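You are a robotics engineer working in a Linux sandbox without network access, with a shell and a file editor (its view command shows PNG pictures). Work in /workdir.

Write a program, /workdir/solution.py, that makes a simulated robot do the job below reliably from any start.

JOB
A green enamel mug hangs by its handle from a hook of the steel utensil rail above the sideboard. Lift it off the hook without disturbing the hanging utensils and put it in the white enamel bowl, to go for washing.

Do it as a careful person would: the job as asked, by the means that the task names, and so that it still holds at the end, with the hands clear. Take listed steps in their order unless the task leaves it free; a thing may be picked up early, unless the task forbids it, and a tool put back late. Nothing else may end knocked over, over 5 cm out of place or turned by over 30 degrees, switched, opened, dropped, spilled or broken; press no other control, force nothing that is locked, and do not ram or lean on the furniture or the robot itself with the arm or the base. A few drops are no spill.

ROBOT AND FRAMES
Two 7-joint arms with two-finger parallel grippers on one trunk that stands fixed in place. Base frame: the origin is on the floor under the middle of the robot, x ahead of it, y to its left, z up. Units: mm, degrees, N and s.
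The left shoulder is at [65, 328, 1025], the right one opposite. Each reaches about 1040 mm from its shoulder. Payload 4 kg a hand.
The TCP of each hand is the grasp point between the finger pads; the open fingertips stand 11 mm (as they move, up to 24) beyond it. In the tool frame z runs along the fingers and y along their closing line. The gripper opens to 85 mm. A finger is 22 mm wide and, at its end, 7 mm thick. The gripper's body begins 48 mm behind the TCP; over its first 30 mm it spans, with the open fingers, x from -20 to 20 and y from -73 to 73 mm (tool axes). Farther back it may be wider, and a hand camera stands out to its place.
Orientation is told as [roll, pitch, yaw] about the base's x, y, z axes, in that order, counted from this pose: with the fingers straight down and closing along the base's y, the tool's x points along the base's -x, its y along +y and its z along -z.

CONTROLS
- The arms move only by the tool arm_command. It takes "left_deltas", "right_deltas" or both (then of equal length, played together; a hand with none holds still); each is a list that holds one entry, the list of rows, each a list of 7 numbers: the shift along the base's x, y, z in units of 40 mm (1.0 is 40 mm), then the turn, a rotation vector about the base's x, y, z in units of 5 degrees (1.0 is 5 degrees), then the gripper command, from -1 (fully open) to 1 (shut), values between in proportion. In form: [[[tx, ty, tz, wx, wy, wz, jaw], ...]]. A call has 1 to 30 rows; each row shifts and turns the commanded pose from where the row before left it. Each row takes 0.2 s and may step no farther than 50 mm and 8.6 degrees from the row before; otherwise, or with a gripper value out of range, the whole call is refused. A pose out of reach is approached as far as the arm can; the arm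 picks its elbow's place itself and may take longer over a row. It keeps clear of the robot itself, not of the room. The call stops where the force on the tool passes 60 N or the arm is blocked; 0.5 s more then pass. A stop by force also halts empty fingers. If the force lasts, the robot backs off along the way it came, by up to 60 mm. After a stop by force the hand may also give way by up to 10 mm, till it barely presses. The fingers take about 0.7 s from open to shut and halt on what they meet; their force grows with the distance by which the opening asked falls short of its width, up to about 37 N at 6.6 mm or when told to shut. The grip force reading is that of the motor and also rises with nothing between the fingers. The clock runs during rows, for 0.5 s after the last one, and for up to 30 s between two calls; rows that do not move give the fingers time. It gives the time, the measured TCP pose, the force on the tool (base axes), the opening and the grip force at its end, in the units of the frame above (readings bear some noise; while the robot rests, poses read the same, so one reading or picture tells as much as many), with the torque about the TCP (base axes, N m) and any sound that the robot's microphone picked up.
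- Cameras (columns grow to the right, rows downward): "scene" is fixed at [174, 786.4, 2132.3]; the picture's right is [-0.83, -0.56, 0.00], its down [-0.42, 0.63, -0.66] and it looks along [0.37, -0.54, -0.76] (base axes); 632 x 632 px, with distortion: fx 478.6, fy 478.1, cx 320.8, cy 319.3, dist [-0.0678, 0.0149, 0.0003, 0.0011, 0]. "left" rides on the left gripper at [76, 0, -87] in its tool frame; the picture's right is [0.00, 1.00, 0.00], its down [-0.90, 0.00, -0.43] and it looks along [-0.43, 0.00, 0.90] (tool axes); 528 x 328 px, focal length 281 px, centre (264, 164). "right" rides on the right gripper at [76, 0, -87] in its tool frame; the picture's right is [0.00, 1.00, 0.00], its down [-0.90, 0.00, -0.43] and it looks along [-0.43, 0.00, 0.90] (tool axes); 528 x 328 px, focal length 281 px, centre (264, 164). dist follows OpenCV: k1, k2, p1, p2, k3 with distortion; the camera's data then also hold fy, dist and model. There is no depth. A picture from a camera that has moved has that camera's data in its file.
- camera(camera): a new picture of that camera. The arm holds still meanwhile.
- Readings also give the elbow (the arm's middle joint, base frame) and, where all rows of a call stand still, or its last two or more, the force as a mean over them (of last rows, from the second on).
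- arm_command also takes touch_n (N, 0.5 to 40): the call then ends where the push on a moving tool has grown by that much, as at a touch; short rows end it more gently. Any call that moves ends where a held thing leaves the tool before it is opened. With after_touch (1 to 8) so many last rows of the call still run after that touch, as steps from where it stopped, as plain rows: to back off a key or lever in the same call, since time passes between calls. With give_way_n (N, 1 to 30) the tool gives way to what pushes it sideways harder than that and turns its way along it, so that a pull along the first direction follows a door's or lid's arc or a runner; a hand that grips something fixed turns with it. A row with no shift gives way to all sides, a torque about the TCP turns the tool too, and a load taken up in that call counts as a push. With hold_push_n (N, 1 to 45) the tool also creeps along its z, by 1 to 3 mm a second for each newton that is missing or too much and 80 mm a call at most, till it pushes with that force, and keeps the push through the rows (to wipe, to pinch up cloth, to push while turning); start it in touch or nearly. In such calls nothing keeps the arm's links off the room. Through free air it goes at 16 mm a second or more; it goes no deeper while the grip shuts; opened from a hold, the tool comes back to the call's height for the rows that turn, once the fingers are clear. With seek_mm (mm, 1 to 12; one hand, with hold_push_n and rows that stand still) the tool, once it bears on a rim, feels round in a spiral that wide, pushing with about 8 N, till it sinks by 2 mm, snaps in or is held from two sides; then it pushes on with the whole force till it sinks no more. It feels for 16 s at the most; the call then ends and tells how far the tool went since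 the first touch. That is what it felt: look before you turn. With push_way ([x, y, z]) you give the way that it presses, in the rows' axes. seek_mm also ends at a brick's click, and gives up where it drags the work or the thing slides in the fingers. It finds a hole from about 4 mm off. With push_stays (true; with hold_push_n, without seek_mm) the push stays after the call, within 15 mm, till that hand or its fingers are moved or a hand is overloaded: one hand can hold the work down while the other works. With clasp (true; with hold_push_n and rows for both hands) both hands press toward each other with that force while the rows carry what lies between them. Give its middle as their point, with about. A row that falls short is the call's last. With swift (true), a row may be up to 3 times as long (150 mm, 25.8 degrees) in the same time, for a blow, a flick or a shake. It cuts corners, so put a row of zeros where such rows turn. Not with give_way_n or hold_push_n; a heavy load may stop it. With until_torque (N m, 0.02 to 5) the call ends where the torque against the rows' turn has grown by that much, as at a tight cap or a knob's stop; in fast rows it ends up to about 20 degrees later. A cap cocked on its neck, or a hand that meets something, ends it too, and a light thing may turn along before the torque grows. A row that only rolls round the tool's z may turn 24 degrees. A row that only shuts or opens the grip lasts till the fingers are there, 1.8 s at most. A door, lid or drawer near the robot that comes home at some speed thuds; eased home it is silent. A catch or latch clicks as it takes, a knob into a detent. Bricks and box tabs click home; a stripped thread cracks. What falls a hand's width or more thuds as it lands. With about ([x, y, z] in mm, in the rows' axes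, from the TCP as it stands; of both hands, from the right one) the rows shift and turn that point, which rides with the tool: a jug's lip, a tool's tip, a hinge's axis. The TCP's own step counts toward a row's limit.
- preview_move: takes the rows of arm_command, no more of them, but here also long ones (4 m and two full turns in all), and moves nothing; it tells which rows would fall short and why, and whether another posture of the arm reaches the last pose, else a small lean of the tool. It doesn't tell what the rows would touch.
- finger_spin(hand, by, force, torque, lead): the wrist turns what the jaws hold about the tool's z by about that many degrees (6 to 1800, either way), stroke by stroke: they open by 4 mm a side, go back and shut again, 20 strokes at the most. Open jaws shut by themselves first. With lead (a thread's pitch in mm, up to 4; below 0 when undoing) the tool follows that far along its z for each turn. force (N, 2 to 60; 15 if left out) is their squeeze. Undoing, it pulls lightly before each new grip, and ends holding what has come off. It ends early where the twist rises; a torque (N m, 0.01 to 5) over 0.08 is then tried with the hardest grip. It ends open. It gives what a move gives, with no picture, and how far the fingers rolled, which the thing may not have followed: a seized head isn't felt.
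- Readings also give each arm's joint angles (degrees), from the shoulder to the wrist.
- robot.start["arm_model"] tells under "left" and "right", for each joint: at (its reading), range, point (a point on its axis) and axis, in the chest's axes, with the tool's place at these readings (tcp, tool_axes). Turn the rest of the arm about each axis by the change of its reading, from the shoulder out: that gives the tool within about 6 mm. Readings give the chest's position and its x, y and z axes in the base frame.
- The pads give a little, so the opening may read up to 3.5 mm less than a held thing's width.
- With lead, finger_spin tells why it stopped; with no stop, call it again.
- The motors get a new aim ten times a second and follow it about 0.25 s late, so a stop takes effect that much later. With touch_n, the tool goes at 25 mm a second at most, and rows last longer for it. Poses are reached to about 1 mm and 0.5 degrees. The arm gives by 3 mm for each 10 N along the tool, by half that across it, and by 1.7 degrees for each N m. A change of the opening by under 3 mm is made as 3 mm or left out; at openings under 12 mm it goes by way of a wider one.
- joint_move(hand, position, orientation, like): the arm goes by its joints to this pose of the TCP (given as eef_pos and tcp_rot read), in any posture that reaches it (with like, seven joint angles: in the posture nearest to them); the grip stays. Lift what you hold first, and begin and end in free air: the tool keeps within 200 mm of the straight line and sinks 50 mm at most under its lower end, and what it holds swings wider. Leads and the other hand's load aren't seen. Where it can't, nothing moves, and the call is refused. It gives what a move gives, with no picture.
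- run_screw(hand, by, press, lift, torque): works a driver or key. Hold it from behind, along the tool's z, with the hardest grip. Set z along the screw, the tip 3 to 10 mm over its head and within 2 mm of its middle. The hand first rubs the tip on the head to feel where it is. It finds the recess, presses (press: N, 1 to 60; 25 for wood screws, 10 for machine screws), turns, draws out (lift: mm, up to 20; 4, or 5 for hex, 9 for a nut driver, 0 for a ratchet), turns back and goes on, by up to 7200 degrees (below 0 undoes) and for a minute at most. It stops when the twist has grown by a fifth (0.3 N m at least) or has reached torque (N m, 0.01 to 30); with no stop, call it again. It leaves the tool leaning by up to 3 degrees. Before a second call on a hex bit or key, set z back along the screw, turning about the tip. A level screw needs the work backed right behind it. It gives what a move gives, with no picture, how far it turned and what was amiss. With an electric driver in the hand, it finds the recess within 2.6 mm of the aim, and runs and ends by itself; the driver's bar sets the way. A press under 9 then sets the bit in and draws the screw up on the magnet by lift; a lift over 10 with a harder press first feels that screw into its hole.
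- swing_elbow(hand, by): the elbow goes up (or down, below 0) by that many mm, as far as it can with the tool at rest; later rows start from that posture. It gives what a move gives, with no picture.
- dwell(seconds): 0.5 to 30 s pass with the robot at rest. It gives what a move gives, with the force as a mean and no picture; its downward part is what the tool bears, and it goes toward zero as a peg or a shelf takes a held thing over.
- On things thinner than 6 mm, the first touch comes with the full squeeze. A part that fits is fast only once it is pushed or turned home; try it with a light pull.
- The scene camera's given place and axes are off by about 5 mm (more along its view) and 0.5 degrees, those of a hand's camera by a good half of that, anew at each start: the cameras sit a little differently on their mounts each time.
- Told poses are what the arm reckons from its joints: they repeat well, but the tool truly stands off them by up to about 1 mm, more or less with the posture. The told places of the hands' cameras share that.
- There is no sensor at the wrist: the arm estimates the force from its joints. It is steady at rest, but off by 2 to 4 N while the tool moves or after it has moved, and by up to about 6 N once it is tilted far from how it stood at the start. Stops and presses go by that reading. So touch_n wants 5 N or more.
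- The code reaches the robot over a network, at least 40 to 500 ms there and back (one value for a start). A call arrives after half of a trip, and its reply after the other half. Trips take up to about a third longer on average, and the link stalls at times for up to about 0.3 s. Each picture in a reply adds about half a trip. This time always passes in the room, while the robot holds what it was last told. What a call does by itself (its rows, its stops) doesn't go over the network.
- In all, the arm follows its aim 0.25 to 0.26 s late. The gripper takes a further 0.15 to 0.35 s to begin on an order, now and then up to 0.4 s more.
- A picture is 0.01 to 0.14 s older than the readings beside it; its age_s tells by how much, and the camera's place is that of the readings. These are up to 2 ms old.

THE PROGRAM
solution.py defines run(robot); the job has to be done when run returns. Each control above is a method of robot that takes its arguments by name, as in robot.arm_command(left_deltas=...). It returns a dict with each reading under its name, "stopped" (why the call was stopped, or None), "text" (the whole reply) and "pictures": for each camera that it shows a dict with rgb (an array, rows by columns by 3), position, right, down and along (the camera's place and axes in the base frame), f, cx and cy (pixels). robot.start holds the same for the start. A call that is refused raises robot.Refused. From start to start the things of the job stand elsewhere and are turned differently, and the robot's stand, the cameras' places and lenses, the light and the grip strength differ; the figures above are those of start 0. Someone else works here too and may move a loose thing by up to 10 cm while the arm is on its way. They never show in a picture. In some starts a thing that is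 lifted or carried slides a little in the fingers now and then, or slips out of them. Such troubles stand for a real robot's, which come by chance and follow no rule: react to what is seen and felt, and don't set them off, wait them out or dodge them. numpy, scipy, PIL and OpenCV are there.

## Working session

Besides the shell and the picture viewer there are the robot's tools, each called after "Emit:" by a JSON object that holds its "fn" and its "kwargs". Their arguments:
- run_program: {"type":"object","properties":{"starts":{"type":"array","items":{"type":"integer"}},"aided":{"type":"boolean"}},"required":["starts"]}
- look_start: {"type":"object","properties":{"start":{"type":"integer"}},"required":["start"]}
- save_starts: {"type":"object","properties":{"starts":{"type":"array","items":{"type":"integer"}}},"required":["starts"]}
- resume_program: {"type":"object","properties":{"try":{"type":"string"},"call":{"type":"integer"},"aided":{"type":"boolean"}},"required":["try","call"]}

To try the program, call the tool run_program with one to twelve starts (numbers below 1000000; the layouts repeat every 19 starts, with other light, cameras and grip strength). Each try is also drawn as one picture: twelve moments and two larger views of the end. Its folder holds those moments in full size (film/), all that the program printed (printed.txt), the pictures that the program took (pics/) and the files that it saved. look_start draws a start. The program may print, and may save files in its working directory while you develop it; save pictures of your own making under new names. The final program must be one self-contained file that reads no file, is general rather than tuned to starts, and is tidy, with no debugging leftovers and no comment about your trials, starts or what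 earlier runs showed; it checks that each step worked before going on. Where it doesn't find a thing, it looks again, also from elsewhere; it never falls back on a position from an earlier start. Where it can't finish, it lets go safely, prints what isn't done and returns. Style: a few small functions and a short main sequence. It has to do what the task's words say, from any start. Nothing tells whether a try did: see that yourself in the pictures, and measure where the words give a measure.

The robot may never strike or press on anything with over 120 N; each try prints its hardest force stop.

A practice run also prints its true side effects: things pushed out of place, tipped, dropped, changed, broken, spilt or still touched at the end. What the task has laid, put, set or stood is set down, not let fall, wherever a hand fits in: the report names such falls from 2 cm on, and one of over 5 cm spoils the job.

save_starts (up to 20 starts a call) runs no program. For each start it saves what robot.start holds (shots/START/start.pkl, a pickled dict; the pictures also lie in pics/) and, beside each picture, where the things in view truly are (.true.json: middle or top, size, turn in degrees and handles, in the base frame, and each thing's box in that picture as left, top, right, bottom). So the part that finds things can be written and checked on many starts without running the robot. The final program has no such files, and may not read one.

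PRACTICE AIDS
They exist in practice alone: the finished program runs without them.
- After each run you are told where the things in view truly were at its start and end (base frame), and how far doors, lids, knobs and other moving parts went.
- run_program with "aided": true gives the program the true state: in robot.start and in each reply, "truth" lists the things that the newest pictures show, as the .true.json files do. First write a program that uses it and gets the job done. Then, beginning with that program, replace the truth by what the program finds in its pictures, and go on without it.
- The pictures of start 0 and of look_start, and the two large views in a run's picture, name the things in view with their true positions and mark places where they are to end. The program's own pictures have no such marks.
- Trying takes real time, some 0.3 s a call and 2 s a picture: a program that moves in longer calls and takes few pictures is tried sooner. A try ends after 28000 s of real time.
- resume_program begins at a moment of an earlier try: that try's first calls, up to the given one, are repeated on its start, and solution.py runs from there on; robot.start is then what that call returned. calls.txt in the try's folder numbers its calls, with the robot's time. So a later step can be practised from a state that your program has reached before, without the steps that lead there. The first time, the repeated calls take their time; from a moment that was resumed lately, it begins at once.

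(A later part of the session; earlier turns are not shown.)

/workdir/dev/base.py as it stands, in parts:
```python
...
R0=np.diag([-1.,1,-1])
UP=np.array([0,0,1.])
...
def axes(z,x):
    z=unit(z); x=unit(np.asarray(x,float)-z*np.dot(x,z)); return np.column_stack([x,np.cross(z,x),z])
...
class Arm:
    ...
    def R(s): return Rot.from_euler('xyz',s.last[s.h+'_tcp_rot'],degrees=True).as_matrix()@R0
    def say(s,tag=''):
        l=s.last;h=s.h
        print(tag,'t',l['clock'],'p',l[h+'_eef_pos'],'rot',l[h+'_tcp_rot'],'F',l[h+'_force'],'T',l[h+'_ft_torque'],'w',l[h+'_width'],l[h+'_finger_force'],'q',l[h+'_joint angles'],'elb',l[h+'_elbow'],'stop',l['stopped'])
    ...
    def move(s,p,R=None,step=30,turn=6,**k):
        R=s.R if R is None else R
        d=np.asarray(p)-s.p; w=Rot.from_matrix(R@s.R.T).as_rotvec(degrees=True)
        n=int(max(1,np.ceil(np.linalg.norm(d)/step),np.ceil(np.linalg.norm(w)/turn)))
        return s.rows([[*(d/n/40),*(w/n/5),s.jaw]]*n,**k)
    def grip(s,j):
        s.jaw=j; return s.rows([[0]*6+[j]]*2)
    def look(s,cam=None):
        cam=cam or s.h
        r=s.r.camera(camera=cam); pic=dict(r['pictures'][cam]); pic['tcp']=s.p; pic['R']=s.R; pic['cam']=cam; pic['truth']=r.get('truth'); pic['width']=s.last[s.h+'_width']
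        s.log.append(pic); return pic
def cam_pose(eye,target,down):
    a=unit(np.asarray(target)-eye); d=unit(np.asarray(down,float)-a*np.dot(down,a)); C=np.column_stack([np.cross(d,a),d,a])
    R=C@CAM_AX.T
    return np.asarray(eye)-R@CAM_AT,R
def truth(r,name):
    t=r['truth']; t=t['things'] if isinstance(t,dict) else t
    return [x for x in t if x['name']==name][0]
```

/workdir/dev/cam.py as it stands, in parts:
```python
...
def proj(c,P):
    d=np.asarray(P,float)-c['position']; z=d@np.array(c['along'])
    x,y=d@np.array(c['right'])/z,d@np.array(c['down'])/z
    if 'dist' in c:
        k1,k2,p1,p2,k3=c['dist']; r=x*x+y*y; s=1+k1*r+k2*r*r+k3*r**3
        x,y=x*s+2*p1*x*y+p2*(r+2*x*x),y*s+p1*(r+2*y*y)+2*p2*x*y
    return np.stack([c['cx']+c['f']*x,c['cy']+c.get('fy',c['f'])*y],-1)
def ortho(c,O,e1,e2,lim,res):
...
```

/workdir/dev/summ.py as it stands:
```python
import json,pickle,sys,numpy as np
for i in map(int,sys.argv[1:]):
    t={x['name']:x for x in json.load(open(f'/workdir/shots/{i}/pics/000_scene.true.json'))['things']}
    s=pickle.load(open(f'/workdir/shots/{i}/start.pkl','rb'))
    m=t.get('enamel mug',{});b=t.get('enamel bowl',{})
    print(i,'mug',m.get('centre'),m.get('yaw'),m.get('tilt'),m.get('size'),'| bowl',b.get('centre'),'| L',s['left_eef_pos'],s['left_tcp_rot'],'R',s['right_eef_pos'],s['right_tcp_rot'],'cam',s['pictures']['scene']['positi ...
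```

```bash
cd /workdir; python3 dev/summ.py 19 20 23 26 32 34 36 37 | cut -c1-260; python3 -c "
import pickle,numpy as np,cv2,json
ims=[]
for i in range(38):
    s=pickle.load(open(f'shots/{i}/start.pkl','rb'))
    t={x['name']:x for x in json.load(open(f'/workdir/shots/{i}/pics/000_scene.true.json'))['things']}
    h='left' if t['enamel bowl']['centre'][1]>0 else 'right'
    im=cv2.resize(s['pictures'][h]['rgb'][...,::-1],None,fx=.55,fy=.55,interpolation=cv2.INTER_AREA); cv2.putText(im,str(i),(5,20),0,.6,(0,255,255),2); ims.append(im)
ims=ims[:36]
cv2.imwrite('dev/v.png',np.vstack([np.hstack(ims[k:k+6]) for k in range(0,36,6)]))
"
```

```text
19 mug [716.0, 386.0, 1558.0] 89.0 69 [117.0, 78.0, 82.0] | bowl [369.0, 395.0, 886.0] | L [373.7, 335.3, 1129.5] [0.0, 0.0, 0.0] R [472.3, -486.0, 1129.8] [-0.1, -0.1, 0.0] cam [ 336.2  858.9 2096.5] [-0.0, -0.0, 1024.9] [410.0, 600.0, 971.0]
20 mug [666.0, 386.0, 1558.0] 89.0 69 [117.0, 78.0, 82.0] | bowl [320.0, 455.0, 886.0] | L [373.7, 335.2, 1129.6] [0.0, -0.1, -0.1] R [353.9, -442.6, 1129.8] [0.0, 0.0, 0.1] cam [-275.7  522.9 2148.2] [-0.2, -0.1, 1024.8] [360.0, 600.0, 971.0]
23 mug [716.0, 337.0, 1558.0] 89.0 69 [117.0, 78.0, 82.0] | bowl [388.0, 327.0, 886.0] | L [373.5, 334.9, 1129.1] [-0.2, 0.0, 0.0] R [485.3, -226.8, 1129.2] [0.0, 0.0, 0.0] cam [-250.8  914.1 2233.7] [0.0, 0.1, 1024.7] [410.0, 550.0, 971.0]
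26 mug [716.0, -313.0, 1558.0] 89.0 69 [117.0, 78.0, 82.0] | bowl [376.0, -309.0, 886.0] | L [373.7, 335.0, 1129.5] [-0.1, 0.0, 0.0] R [373.2, -334.5, 1129.3] [0.2, 0.0, 0.1] cam [  71.3 -908.5 1878.7] [-0.0, 0.2, 1024.7] [410.0, -100.0, 971.0]
32 mug [666.0, 337.0, 1558.0] 89.0 69 [117.0, 78.0, 82.0] | bowl [330.0, 357.0, 886.0] | L [373.1, 335.9, 1129.1] [0.1, 0.0, 0.0] R [278.5, -560.4, 1129.6] [0.0, 0.0, 0.0] cam [ 216.4  906.8 1975. ] [0.1, -0.1, 1024.8] [360.0, 550.0, 971.0]
34 mug [709.0, -516.0, 1558.0] 44.0 69 [117.0, 78.0, 82.0] | bowl [537.0, -250.0, 886.0] | L [373.9, 335.5, 1129.0] [0.0, -0.1, 0.1] R [373.5, -335.6, 1129.2] [0.0, 0.0, 0.0] cam [1152.9  280.7 2154.7] [-0.2, 0.1, 1024.9] [643.0, -148.0, 971.0]
36 mug [716.0, -313.0, 1558.0] 89.0 69 [117.0, 78.0, 82.0] | bowl [361.0, -318.0, 886.0] | L [373.7, 335.5, 1129.6] [0.0, 0.0, 0.0] R [374.0, -335.3, 1129.4] [0.0, -0.1, 0.1] cam [ -33.5 -592.9 2163.1] [0.0, 0.1, 1024.8] [410.0, -100.0, 971.0]
37 mug [709.0, -516.0, 1558.0] 44.0 69 [117.0, 78.0, 82.0] | bowl [441.0, -302.0, 886.0] | L [373.8, 335.4, 1128.9] [0.0, -0.1, 0.0] R [373.7, -335.3, 1129.3] [0.0, 0.0, 0.1] cam [ 706.1  728.2 1989.1] [-0.0, -0.0, 1024.7] [643.0, -148.0, 971.0]
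```

View /workdir/dev/v.png

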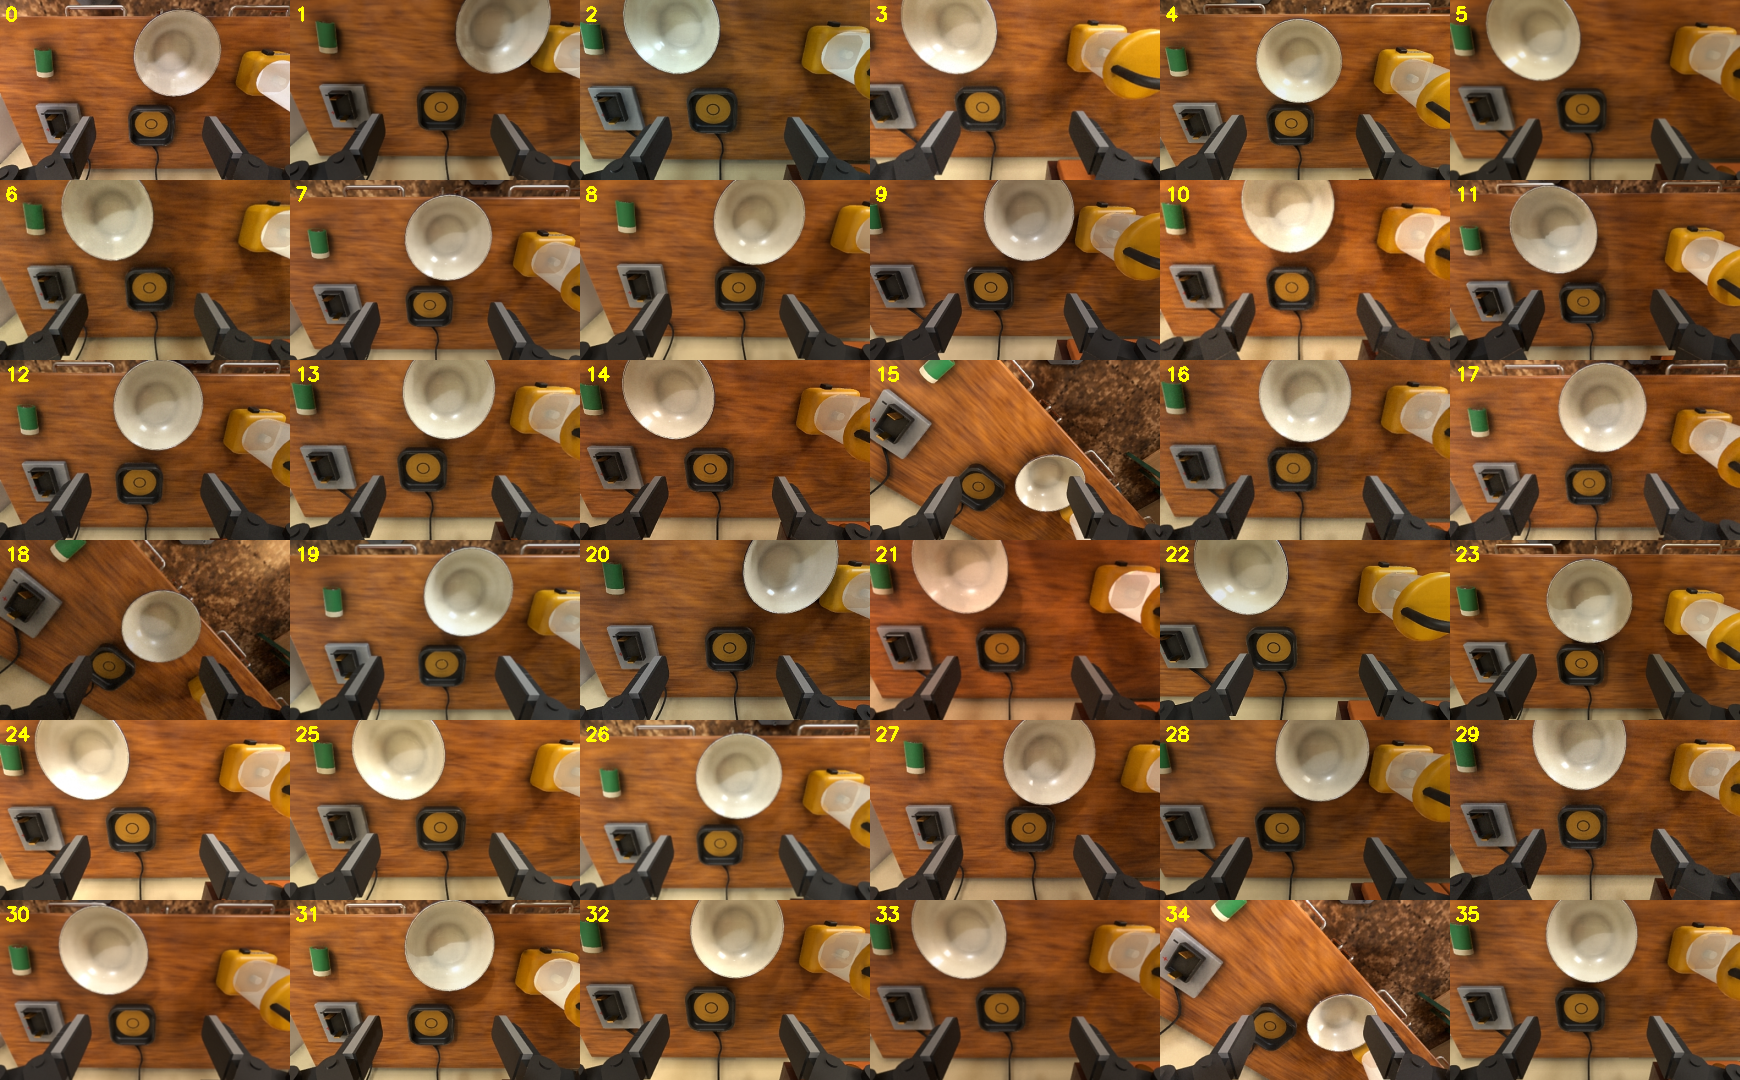

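```bash
cd /workdir; python3 -c "
import sys; sys.path.insert(0,'dev')
from cam import *
from base import *
A=[];Cs=[]
for i in range(38):
    s=pickle.load(open(f'shots/{i}/start.pkl','rb'))
    for h in ('left','right'):
        c=s['pictures'][h]; R=Rot.from_euler('xyz',s[h+'_tcp_rot'],degrees=True).as_matrix()@R0
        Cs.append(np.r_[R.T@(c['position']-s[h+'_eef_pos']),R.T@c['along'],c['f'],c['cx'],c['cy']])
np.set_printoptions(precision=3,suppress=True); print(np.mean(Cs,0),np.std(Cs,0))
L=pickle.load(open('runs/003_start16/log.pkl','rb'))
for c in L[3:6]: print(c['R'].T@(c['position']-c['tcp']),c['R'].T@c['along'])
c=L[5]; m=np.max([L[i]['rgb'] for i in (3,4,5,10,11)],0)
S=3; ims=[]
for rgb in (c['rgb'],m):
  im=cv2.resize(rgb[...,::-1],None,fx=S,fy=S,interpolation=cv2.INTER_CUBIC); im=(255*(im/255.)**.7).astype(np.uint8)
  for sg in (1,-1):
    for y in (42.5,49.5):
        P=np.array([[11,y,-26.5],[11,y,11],[-11,y,11],[-11,y,-26.5]])*[1,sg,1]
        cv2.polylines(im,[(proj(c,c['tcp']+P@c['R'].T)*S).astype(np.int32)],True,(0,0,255))
  ims.append(im[180*S:])
cv2.imwrite('dev/v.png',np.vstack(ims))
"
```

```text
[ 76.346   0.035 -86.452  -0.43    0.      0.903 280.9   264.    164.   ] [0.499 0.446 0.349 0.001 0.001 0.    0.    0.    0.   ]
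[ 76.909   0.465 -87.453] [-0.432 -0.001  0.902]
[ 76.889   0.052 -86.769] [-0.43  -0.001  0.903]
[ 76.852   0.3   -86.746] [-0.432 -0.     0.902]
```

View /workdir/dev/v.png

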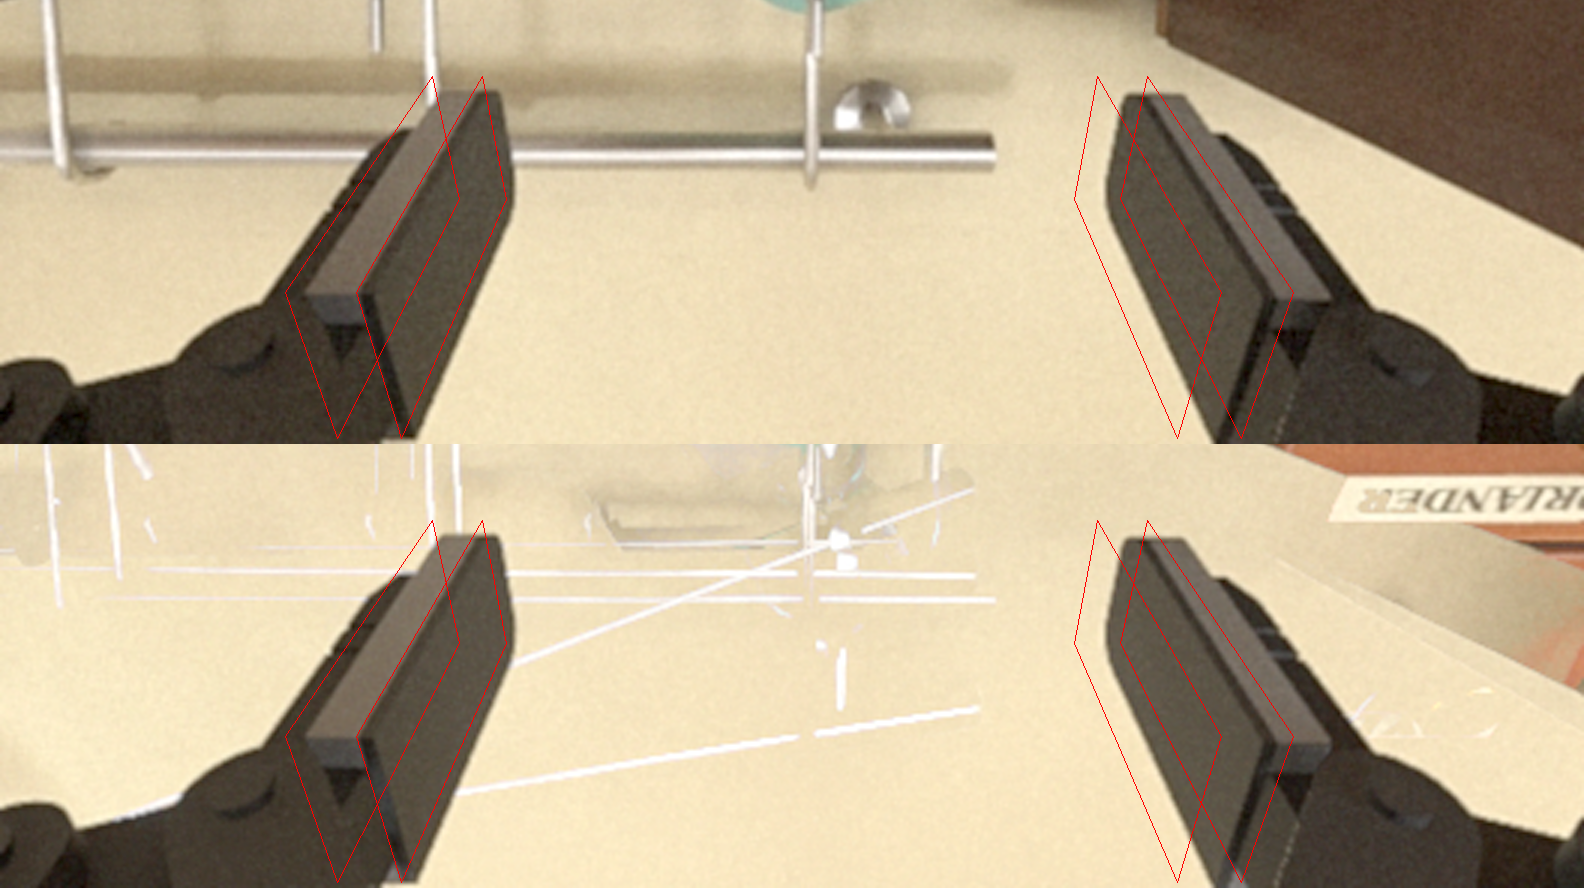

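```bash
cd /workdir; cat > dev/per0.py <<'E'
import sys; sys.path.insert(0,'dev')
from cam import *
from base import *
from scipy.ndimage import map_coordinates
from scipy.optimize import least_squares
CAM_AT=np.array([76.3,0,-86.5])
def sample(img,uv): return map_coordinates(img,[uv[...,1]-.5,uv[...,0]-.5],order=1,mode='nearest')
def mount_error(pics,tip=8.):
    light=np.log(cv2.GaussianBlur(np.max([p['rgb'].mean(2) for p in pics],0),(0,0),.8)+10)
    t=np.linspace(.15,.85,8)[:,None]; pts=[];outs=[]
    for s in(1,-1):
        c=np.array([[11,49.5,tip],[11,42.5,tip],[-11,42.5,tip],[-11,42.5,tip-32]])*[1,s,1]
        for a,b,o in zip(c,c[1:],([0,-1],[-s*.98,-.18],[-s*.92,.4])): pts.append(a+t*(b-a)); outs.append(np.tile(o,(8,1)))
    pts=(np.vstack(pts)-CAM_AT)@CAM_AX; outs=np.vstack(outs); best=np.zeros(3); p=pics[0]
    for st in(1.,.2):
        g=best+st*np.stack(np.meshgrid(*[np.arange(-9,10)]*3),-1).reshape(-1,3)
        q=pts-g[:,None]; uv=q[...,:2]/q[...,2:]*p['f']+[p['cx'],p['cy']]
        sc=(sample(light,uv+outs)-sample(light,uv-outs)).mean(1); best=g[sc.argmax()]
    return best,sc.max()
def fix(c,off):
    c=dict(c); c['position']=c['position']+np.column_stack([c['right'],c['down'],c['along']])@off; return c
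def outline(c):
    f=cv2.GaussianBlur(c['rgb'].astype(np.float32),(0,0),.7)
    g=(f[...,1]-f[...,0])/(f[...,1]+f[...,0]+20); lum=np.log(f.mean(2)+10)
    m=(g>0.03).astype(np.uint8); n,lab,st,_=cv2.connectedComponentsWithStats(m); k=1+np.argmax(st[1:,4])
    keep=np.isin(lab,[j for j in range(1,n) if st[j,4]>st[k,4]*.02]).astype(np.uint8)
    cs,_=cv2.findContours(keep,cv2.RETR_LIST,cv2.CHAIN_APPROX_NONE)
    p=np.vstack([x[:,0] for x in cs if len(x)>20])[::2]+.5
    p=p[(p[:,1]>2)&(p[:,1]<326)&(p[:,0]>2)&(p[:,0]<526)]
    sm=cv2.GaussianBlur(keep.astype(np.float32),(0,0),2.); gy,gx=np.gradient(sm); N=-np.stack([sample(gx,p),sample(gy,p)],1); N/=np.linalg.norm(N,axis=1,keepdims=True)+1e-9
    s=np.arange(-2,7,.25); q=p[:,None]+s[None,:,None]*N[:,None]; d=N[:,None]*.6
    G=sample(g,q-d)-sample(g,q+d); Lm=abs(sample(lum,q-d)-sample(lum,q+d))
    sc=np.maximum(G,0)+.3*Lm*(sample(g,q-2*d)>sample(g,q+3*d))
    return q[np.arange(len(p)),sc.argmax(1)]
E
cat > dev/fitmodel2.py <<'E'
from per0 import *
from scipy.interpolate import CubicSpline
np.set_printoptions(precision=2,suppress=True)
T=np.linspace(0,2*np.pi,48,endpoint=False); D=np.stack([np.cos(np.linspace(0,2*np.pi,180,endpoint=False)),np.sin(np.linspace(0,2*np.pi,180,endpoint=False))])
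def ring(r,z): return np.stack([r*np.cos(T),r*np.sin(T),z+0*T],1)
def hull_sd(p,q): return (p@D-(q@D).max(0)).max(1)
def sd(c,p,O,R,sh):
    r0,r1,rb,H,tr=sh[:5]; hp=sh[5:].reshape(-1,2)
    W=lambda P:O+P@R.T
    top=proj(c,W(ring(r1,H)))
    b=hull_sd(p,np.vstack([proj(c,W(ring(rb,0))),proj(c,W(ring(r0,3))),top]))
    hs=CubicSpline(np.arange(len(hp)),hp)(np.linspace(0,len(hp)-1,80))
    P=W(np.stack([hs[:,0],0*hs[:,0],hs[:,1]],1)); q=proj(c,P); rad=tr*c['f']/((P-c['position'])@c['along'])
    b=np.minimum(b,(np.linalg.norm(p[:,None]-q,axis=2)-rad).min(1))
    if (c['position']-W(np.array([0,0,H])))@R[:,2]>0: b=np.maximum(b,-hull_sd(p,top))
    return b
L=pickle.load(open('runs/003_start16/log.pkl','rb')); V=[L[i] for i in (3,4,5,10,11)]
L2=pickle.load(open('runs/002_start0/log.pkl','rb')); V2=[L2[i] for i in (1,2,3,10)]
for tip in (7,8,9,11): print(tip,mount_error(V,tip),mount_error(V2,tip))
V=[fix(c,mount_error(V)[0]) for c in V]; V2=[fix(c,mount_error(V2)[0]) for c in V2]
t=np.radians(21); a=np.array([0,-np.cos(t),np.sin(t)]); h=np.array([0,np.sin(t),np.cos(t)]); Rm=np.column_stack([h,np.cross(a,h),a])
sh0=np.array([37,38,34,79,5, 40,15, 54,18, 66,25, 70,38, 69,55, 59,65, 38,65.])
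PS=[outline(c) for c in V+V2]
O0=[np.array([666,367.6,1525.1]),np.array([716,417.3,1525.1])]
def unpack(x):
    sh=x[:len(sh0)]; out=[]
    for k,(vs) in enumerate((V,V2)):
        y=x[len(sh0)+6*k:][:6]; O=O0[k]+y[:3]; R=Rot.from_rotvec(y[3:6]/57.3).as_matrix()@Rm
        out+=[(c,O,R) for c in vs]
    return sh,out
def res(x):
    sh,out=unpack(x); r=[sd(c,p,O,R,sh) for (c,O,R),p in zip(out,PS)]
    return np.concatenate(r+[(sh-sh0)[5:]*.3])
x=np.r_[sh0,np.zeros(12)]
for fs in (3,.7):
    s=least_squares(res,x,loss='cauchy',f_scale=fs,max_nfev=40); x=s.x
sh,out=unpack(x); print(sh[:5],np.round(sh[5:].reshape(-1,2),1).tolist()); print(x[len(sh0):].reshape(2,6), np.median(abs(s.fun)))
ims=[]
for (c,O,R),p in list(zip(out,PS))[2:8]:
    S=3; im=cv2.resize(c['rgb'][...,::-1],None,fx=S,fy=S,interpolation=cv2.INTER_CUBIC); m=(p.max(0)+p.min(0))/2
    gx,gy=np.meshgrid(np.arange(-100,100,.5),np.arange(-100,100,.5)); g=np.stack([gx.ravel(),gy.ravel()],1)+m
    d=np.concatenate([sd(c,g[i:i+20000],O,R,sh) for i in range(0,len(g),20000)])
    for q in g[abs(d)<.2]: cv2.circle(im,(int(q[0]*S),int(q[1]*S)),0,(0,0,255))
    for q in p: cv2.circle(im,(int(q[0]*S),int(q[1]*S)),1,(255,0,0))
    im=cv2.getRectSubPix(im,(580,600),tuple(m*S)); ims.append(im[::-1,::-1])
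cv2.imwrite('dev/v.png',np.vstack([np.hstack(ims[:3]),np.hstack(ims[3:])]))
pickle.dump(out,open('dev/fit.pkl','wb'))
E
time python3 dev/fitmodel2.py
```

```text
7 (array([-2.6,  1.8, -0.6]), np.float64(0.5062966253543387)) (array([-3.2,  1.2, -3.4]), np.float64(0.596554608409301))
8 (array([-2.8, -0.6, -0.6]), np.float64(0.48641035527453425)) (array([-3.2,  0.8, -2.4]), np.float64(0.596641443093841))
9 (array([-2.6,  0.8,  1.2]), np.float64(0.4908837790343106)) (array([-3.2,  0.4, -1.6]), np.float64(0.5965940077979099))
11 (array([-2.8, -1.8,  2.4]), np.float64(0.48582273042028185)) (array([-3.2, -0.4,  0.2]), np.float64(0.5953618354243274))
[37.54 38.35 30.97 80.66  5.04] [[43.0, 18.2], [54.5, 21.0], [64.2, 25.6], [69.8, 36.6], [69.5, 55.4], [61.2, 66.9], [38.0, 67.0]]
[[-3.28  1.43 -0.17 -0.11  1.11 -0.77]
 [ 0.02 -1.27  0.97 -1.27  0.05 -2.25]] 0.623563540097062
real	0m16.439s
user	0m22.878s
sys	0m0.672s
```

View /workdir/dev/v.png

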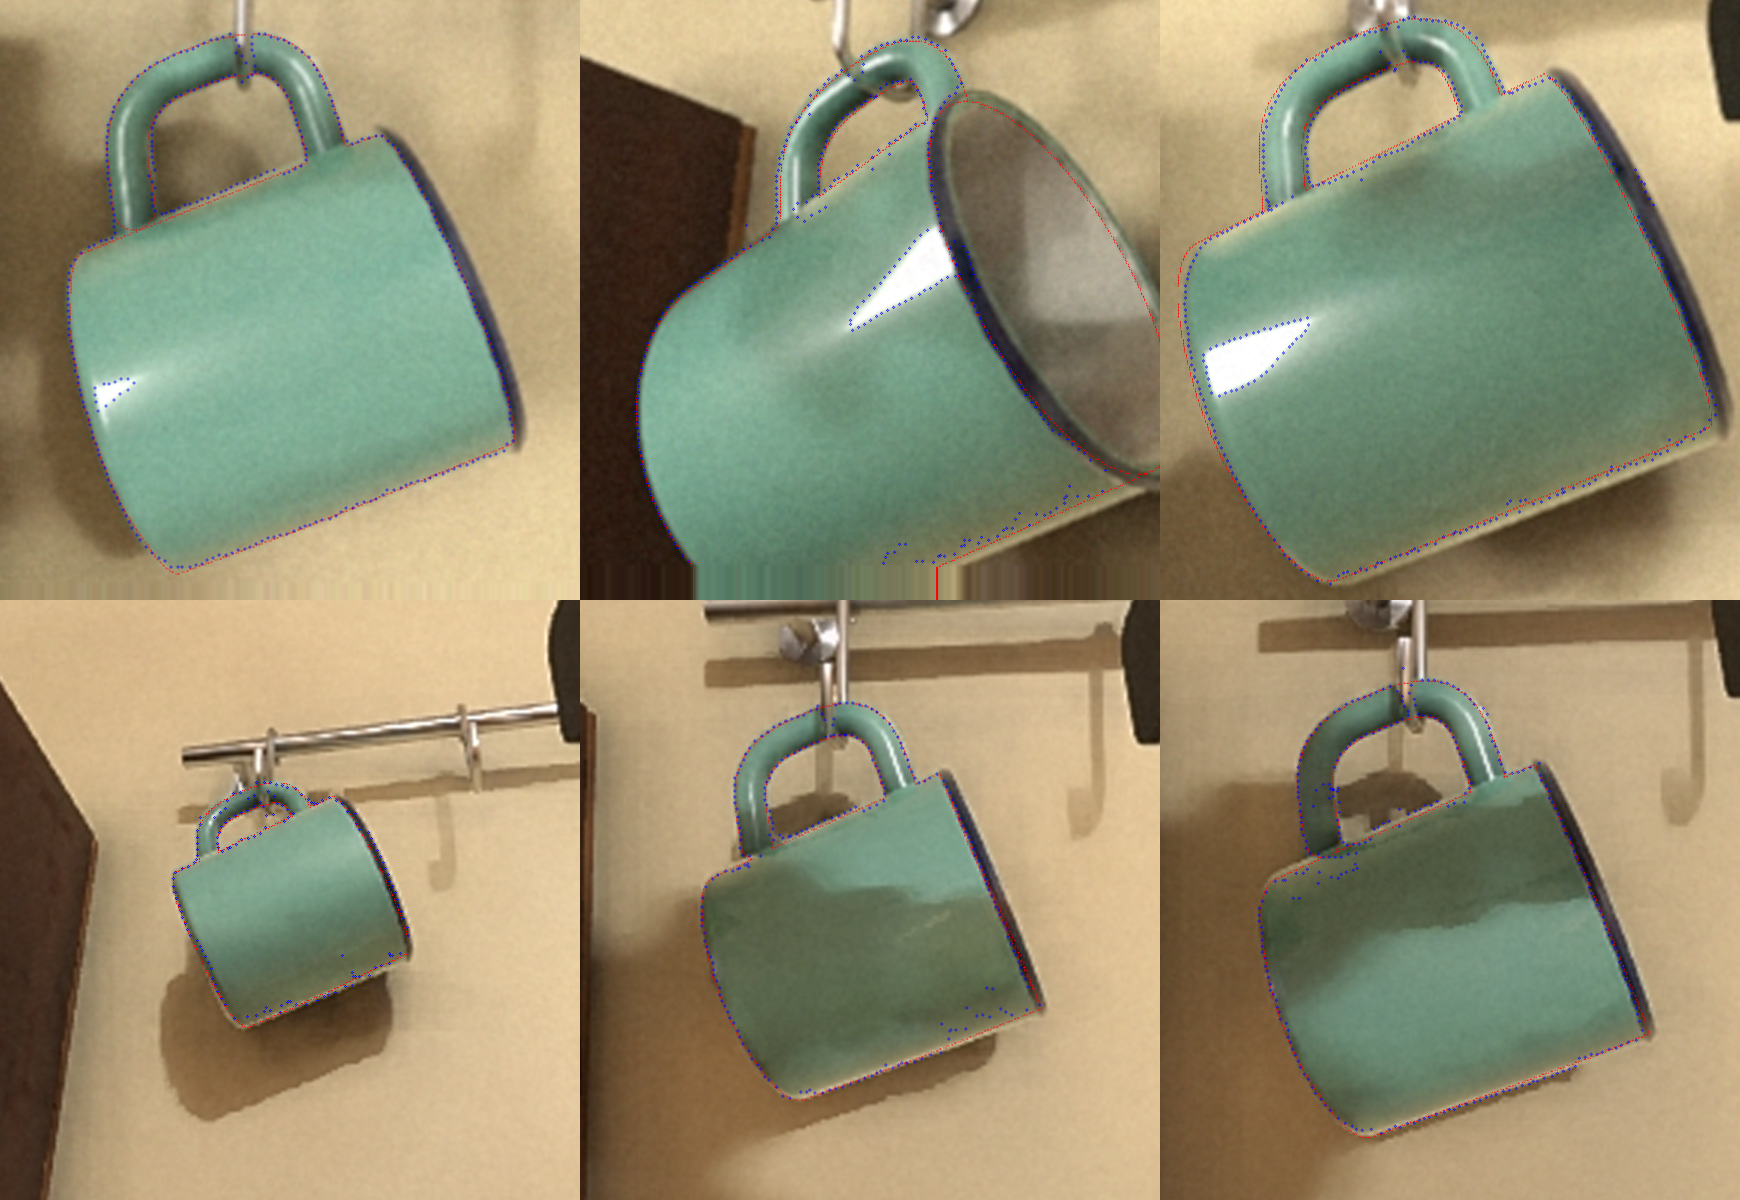

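```bash
cd /workdir; python3 -c "
import sys; sys.path.insert(0,'dev')
from per0 import *
L=pickle.load(open('runs/003_start16/log.pkl','rb')); L2=pickle.load(open('runs/002_start0/log.pkl','rb'))
f=lambda c:fix(c,np.array([-2.7,.8,0])); f2=lambda c:fix(c,np.array([-3.2,.8,-2]))
M=np.array([666,340,1558.]); M2=np.array([716,390,1558.])
ims=[ortho(f(L[14]),M+[0,-100,0],[1,0,0],[0,0,1],(-30,50,35,115),.2),ortho(f(L[10]),M,[1,0,0],[0,0,1],(-30,50,35,115),.2),ortho(f(L[14]),M+[0,-200,0],[1,0,0],[0,0,1],(-30,50,35,115),.2),ortho(f(L[5]),M,[0,-1,0],[0,0,1],(-40,40,15,95),.2)]
cv2.imwrite('dev/v.png',np.hstack(ims))
"
```

```text
(no output)
```

View /workdir/dev/v.png

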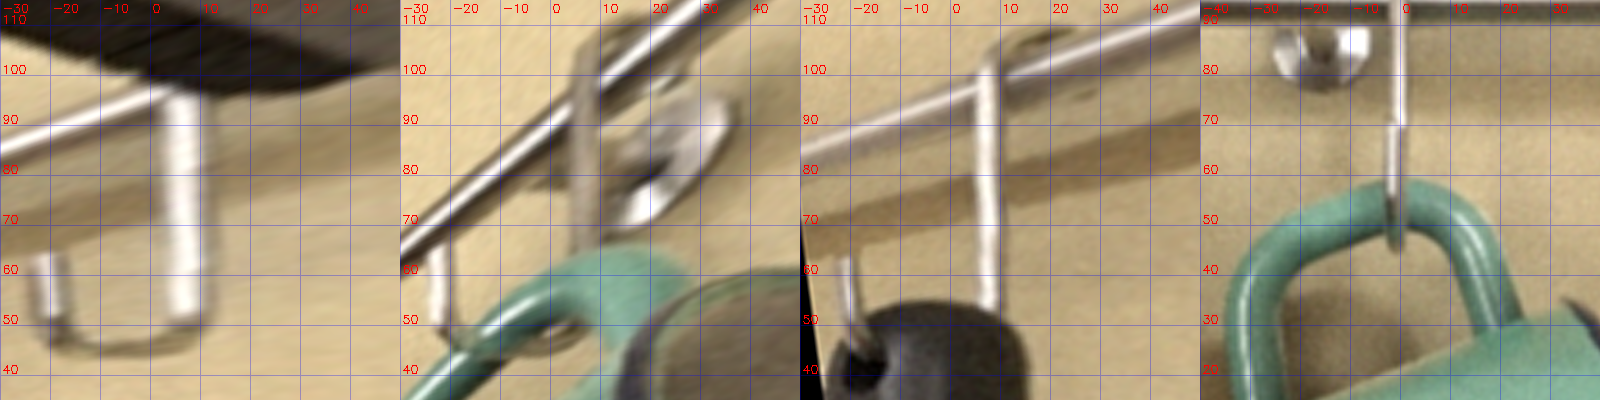

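```bash
cd /workdir; cat > dev/clear.py <<'E'
from base import *
from scipy.interpolate import CubicSpline
np.set_printoptions(precision=1,suppress=True,linewidth=150)
t=np.radians(21); a=np.array([0,-np.cos(t),np.sin(t)]); h=np.array([0,np.sin(t),np.cos(t)]); n=np.array([-1.,0,0])
O=np.array([0,31.3,-32.9])  # rel truth centre
hp=np.array([[38,17],[54.5,20.5],[64.2,25.6],[69.8,36.6],[69.5,55.4],[61.2,66.9],[38,67]]); hs=CubicSpline(np.arange(7),hp)(np.linspace(0,6,80))
HP=O+hs[:,:1]*h+hs[:,1:]*a
hk=np.array([(7,100),(7,51),(3,47),(-7,45.5),(-17,46.5),(-21.5,51),(-21.5,64.)])
hk=np.vstack([np.linspace(p,q,12) for p,q in zip(hk,hk[1:])]); HK=np.stack([hk[:,0],4+0*hk[:,0],hk[:,1]],1)
RAIL=np.stack([np.full(100,15.),np.linspace(60,-400,100),np.full(100,98.)],1)
PIV=HP[HP[:,2].argmax()]
def mug_sd(P):
    d=P-O; z=d@a; r=np.linalg.norm(d-z[...,None]*a,axis=-1)
    b=np.hypot(np.maximum(r-39,0),np.maximum(abs(z-41)-41,0))+np.minimum(np.maximum(r-39,abs(z-41)-41),0)
    return b,np.linalg.norm(P[...,None,:]-HP,axis=-1).min(-1)-5
BOX=[((0,46,-7),(11,4,19)),((0,52,-15),(9,6,14)),((0,54,-36),(14,12,12)),((0,36,-63),(20,37,15)),((0,0,-130),(42,42,52)),((76,0,-95),(18,18,18)),((55,0,-150),(20,48,15))]
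def grip_sd(P,p,R,boxes=BOX):
    q=(P-p)@R; q[...,1]=abs(q[...,1]); o=[]
    for c,s in boxes:
        d=abs(q-c)-s; o.append(np.linalg.norm(np.maximum(d,0),axis=-1)+np.minimum(d.max(-1),0))
    return np.min(o,0)
def grasp(phi,beta,d,back=0):
    phi,beta=np.radians([phi,beta]); r=n*np.cos(phi)-h*np.sin(phi); u=r*np.cos(beta)+a*np.sin(beta); s=a*np.cos(beta)-r*np.sin(beta)
    return O+(82-d)*a+back*u,axes(-u,-s)
def inv(P,dx,dz,th,ps=0):  # world point -> frame of the moved mug
    Q=Rot.from_euler('xy',[ps,th],degrees=True).as_matrix()
    return (P-PIV-[dx,0,dz])@Q+PIV
def corners(p,R):
    return np.array([p+R@(np.array(c)*[1,m,1]+np.array(s)*[i,j,k]) for c,s in BOX for m in(1,-1) for i in(1,-1) for j in(1,-1) for k in(1,-1)])
if __name__=='__main__':
    print('piv',PIV,'rest',[x.min()-1.8 for x in mug_sd(HK)])
    for th,ps in ((0,0),(10,0),(20,0),(30,0),(40,0),(0,-10),(20,-10),(20,10),(35,10)):
        line=[]
        for dx in (0,-5,-10,-14,-18,-21.5,-25,-30,-35):
            zs=np.arange(0,40,.5); cl=np.array([min(x.min() for x in mug_sd(inv(HK,dx,dz,th,ps)))-1.8 for dz in zs]); line.append('%d:%.1f(%.1f)'%(dx,zs[cl.argmax()],cl.max()))
        print(th,ps,' '.join(line))
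    for phi in (35,42,50,57):
      for beta in (30,37,45):
        p,R=grasp(phi,beta,18); out=[]
        for dx,dz,th in((0,0,0),(-10,12,20),(-21.5,22,20),(-21.5,20,0),(-10,19,0)):
            out.append(grip_sd(inv(HK,dx,dz,th),p,R).min()-1.8)
        reach=[]
        for dx,dz,th in((0,0,0),(-18,20,0),(-18,20,20),(-18,20,30)):
            Q=Rot.from_euler('y',th,degrees=True).as_matrix(); w=Q@(p-310*R[:,2]-PIV)+PIV+[dx,0,dz]; reach.append(np.linalg.norm(w+[716,-313,1558]-[65,-328,1025]))
        print(phi,beta,'hook',np.array(out),'handle %.1f'%(grip_sd(HP.copy(),p,R).min()-5),'hook2 %.0f'%grip_sd(HK-[0,100,0],p,R).min(),'wall %.0f'%(54-corners(p,R)[:,0].max()),'reach',np.array(reach))
E
cd dev; python3 clear.py
```

```text
piv [ 0.   0.4 52.2] rest [np.float64(22.994469245782984), np.float64(-1.523698203256789)]
0 0 0:23.5(0.5) -5:14.5(5.4) -10:18.0(5.9) -14:20.0(4.0) -18:21.5(3.1) -21:22.0(3.0) -25:22.0(3.6) -30:21.0(5.4) -35:19.5(8.6)
10 0 0:19.0(0.6) -5:14.5(5.4) -10:18.0(6.0) -14:20.5(4.3) -18:22.0(3.6) -21:23.0(4.0) -25:23.5(5.0) -30:23.5(7.4) -35:23.0(10.5)
20 0 0:19.0(0.6) -5:14.5(5.5) -10:18.0(5.9) -14:21.0(4.7) -18:23.5(4.9) -21:25.0(5.8) -25:26.0(7.3) -30:27.0(9.9) -35:27.0(13.3)
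30 0 0:19.0(0.7) -5:14.5(5.5) -10:18.5(6.1) -14:22.5(5.8) -18:25.5(6.8) -21:27.0(8.0) -25:28.5(9.8) -30:30.0(12.8) -35:31.0(16.3)
40 0 0:19.0(0.7) -5:14.5(5.5) -10:20.0(6.8) -14:24.5(7.2) -18:27.5(8.8) -21:30.0(10.6) -25:31.5(12.9) -30:34.0(16.7) -35:36.0(20.8)
0 -10 0:6.5(0.5) -5:11.0(5.4) -10:20.0(6.6) -14:22.5(4.8) -18:24.0(3.9) -21:24.5(3.8) -25:24.5(4.3) -30:23.5(6.2) -35:22.0(9.1)
20 -10 0:19.5(0.8) -5:10.5(5.6) -10:20.5(6.2) -14:23.5(5.3) -18:26.0(5.7) -21:27.5(6.6) -25:28.0(8.2) -30:29.0(10.9) -35:29.0(14.1)
20 10 0:18.5(0.4) -5:14.0(5.3) -10:16.0(5.7) -14:19.5(4.3) -18:22.0(4.3) -21:23.5(5.1) -25:24.5(6.6) -30:25.5(9.3) -35:25.5(12.6)
35 10 0:14.0(0.3) -5:14.0(5.2) -10:17.5(6.3) -14:22.0(5.9) -18:25.0(6.8) -21:27.0(8.3) -25:28.5(10.4) -30:30.5(13.7) -35:32.0(17.5)
35 30 hook [16.2 15.7 24.4 18.8 10.9] handle 6.1 hook2 49 wall 12 reach [648.4 650.4 690.4 722.9]
35 37 hook [15.8 15.3 23.3 18.5 11.1] handle 6.1 hook2 38 wall 12 reach [683.3 685.4 723.3 752.8]
35 45 hook [15.  14.2 22.  17.5 10.9] handle 6.7 hook2 27 wall 12 reach [725.2 727.4 762.1 787.8]
42 30 hook [19.6 20.6 29.  23.4 15.9] handle 11.3 hook2 53 wall 9 reach [649.8 650.5 676.9 704. ]
42 37 hook [18.7 19.9 27.7 22.7 15.7] handle 11.2 hook2 43 wall 9 reach [684.5 685.5 711.4 736.1]
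42 45 hook [17.5 18.5 26.6 21.4 15. ] handle 11.6 hook2 31 wall 8 reach [726.2 727.4 752.1 773.7]
50 30 hook [24.8 25.8 34.4 28.8 21.1] handle 17.0 hook2 58 wall 5 reach [657.3 656.6 666.5 686.5]
50 37 hook [23.6 24.7 33.3 27.8 20.6] handle 16.9 hook2 48 wall 5 reach [691.1 690.8 702.3 720.7]
50 45 hook [22.6 23.4 32.3 26.5 19.3] handle 17.1 hook2 36 wall 5 reach [731.8 731.9 744.5 760.7]
57 30 hook [30.1 30.5 39.3 33.5 25.7] handle 21.6 hook2 62 wall 3 reach [669.  667.  662.2 675.3]
57 37 hook [29.  29.3 38.3 32.4 24.8] handle 21.5 hook2 52 wall 3 reach [701.4 699.9 698.5 710.9]
57 45 hook [28.1 28.1 37.4 31.3 23.4] handle 21.7 hook2 40 wall 2 reach [740.4 739.5 741.3 752.5]
```

```bash
cd /workdir; cat > dev/e3.py <<'E'
def tr(a,name):
    r=a.r.camera(camera='scene')
    try: x=truth(r,name); return x['centre'],x['yaw'],x['tilt']
    except Exception: return None
def run(robot):
    m=truth(robot.start,'enamel mug'); b=truth(robot.start,'enamel bowl')
    M=np.array(m['centre']); B=np.array(b['centre'])
    a=Arm(robot,'left' if M[1]>0 else 'right')
    Z=Rot.from_euler('z',m['yaw']-89,degrees=True).as_matrix()
    t=np.radians(21); ax=Z@[0,-np.cos(t),np.sin(t)]; h=Z@[0,np.sin(t),np.cos(t)]; n=Z@[-1,0,0]; right=Z@[0,-1,0]
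    O=M-41*ax-19.5*h
    def go(tag,p,R=None,**k):
        R=a.R if R is None else R
        a.move(p,R,**k); a.say(tag); print('  err',np.round(a.p-p,1), np.round(Rot.from_matrix(R@a.R.T).as_rotvec(degrees=True),1))
    def view(eye,tg,down=UP):
        go('view',*cam_pose(np.array(eye,float),tg,down)); a.look()
    view(B+[-20,0,300],B,[1,0,0])
    s=1 if M[1]>0 else -1
    view([300,s*330,1330],[700,s*330,1550])
    C=O+41*ax
    view(C+220*n-50*UP,C+15*UP)
    view(C+190*n+80*right-70*UP,C+15*UP)
    phi,beta=np.radians([40,35]); r=n*np.cos(phi)-h*np.sin(phi); u=r*np.cos(beta)+ax*np.sin(beta); sd=ax*np.cos(beta)-r*np.sin(beta)
    G=O+64*ax; RG=axes(-u,-sd)
    go('pre',G+80*u,RG); a.look()
    go('in',G,RG,touch_n=8); a.look(); print(tr(a,'enamel mug'))
    a.grip(1); a.say('grip'); a.look(); print(tr(a,'enamel mug'))
    piv=O+69.5*h+55*ax; p0,R1=a.p,a.R
    for dx,dz,th in((3,6,4),(7,13,10),(10,17,15),(14,20,20),(18,22,20),(22,24,20),(30,26,20),(50,26,20)):
        Q=Rot.from_rotvec(-right*np.radians(th)).as_matrix()
        go('un%d'%dx,piv+Q@(p0-piv)+dx*n+dz*UP,Q@R1,touch_n=8)
        if dx in(14,22): a.look(); print(tr(a,'enamel mug'))
    go('out',a.p+90*n-40*UP); a.look(); print(tr(a,'enamel mug'))
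    RP=axes(-(right*np.cos(beta)+UP*np.sin(beta)),-(UP*np.cos(beta)-right*np.sin(beta)))
    hd=Rot.from_euler('z',-130,degrees=True).apply(right)
    P=np.r_[B[:2],862+64]-6*hd
    go('hover',P+[0,0,160],RP); a.look(); print(tr(a,'enamel mug'))
    go('low',P+[0,0,25],RP); a.look(); print(tr(a,'enamel mug'))
    go('touch',P+[0,0,-8],RP,touch_n=5,step=3); a.look(); print(tr(a,'enamel mug'),tr(a,'enamel bowl'))
    a.grip(-1); a.look(); print(tr(a,'enamel mug'))
    go('back',a.p-80*RP[:,2]); a.look(); print(tr(a,'enamel mug'),tr(a,'enamel bowl'))
    view(B+[-20,0,300],B,[1,0,0])
    pickle.dump(a.log,open('log.pkl','wb'))
E
cat dev/base.py dev/e3.py > solution.py
```

```text
(no output)
```

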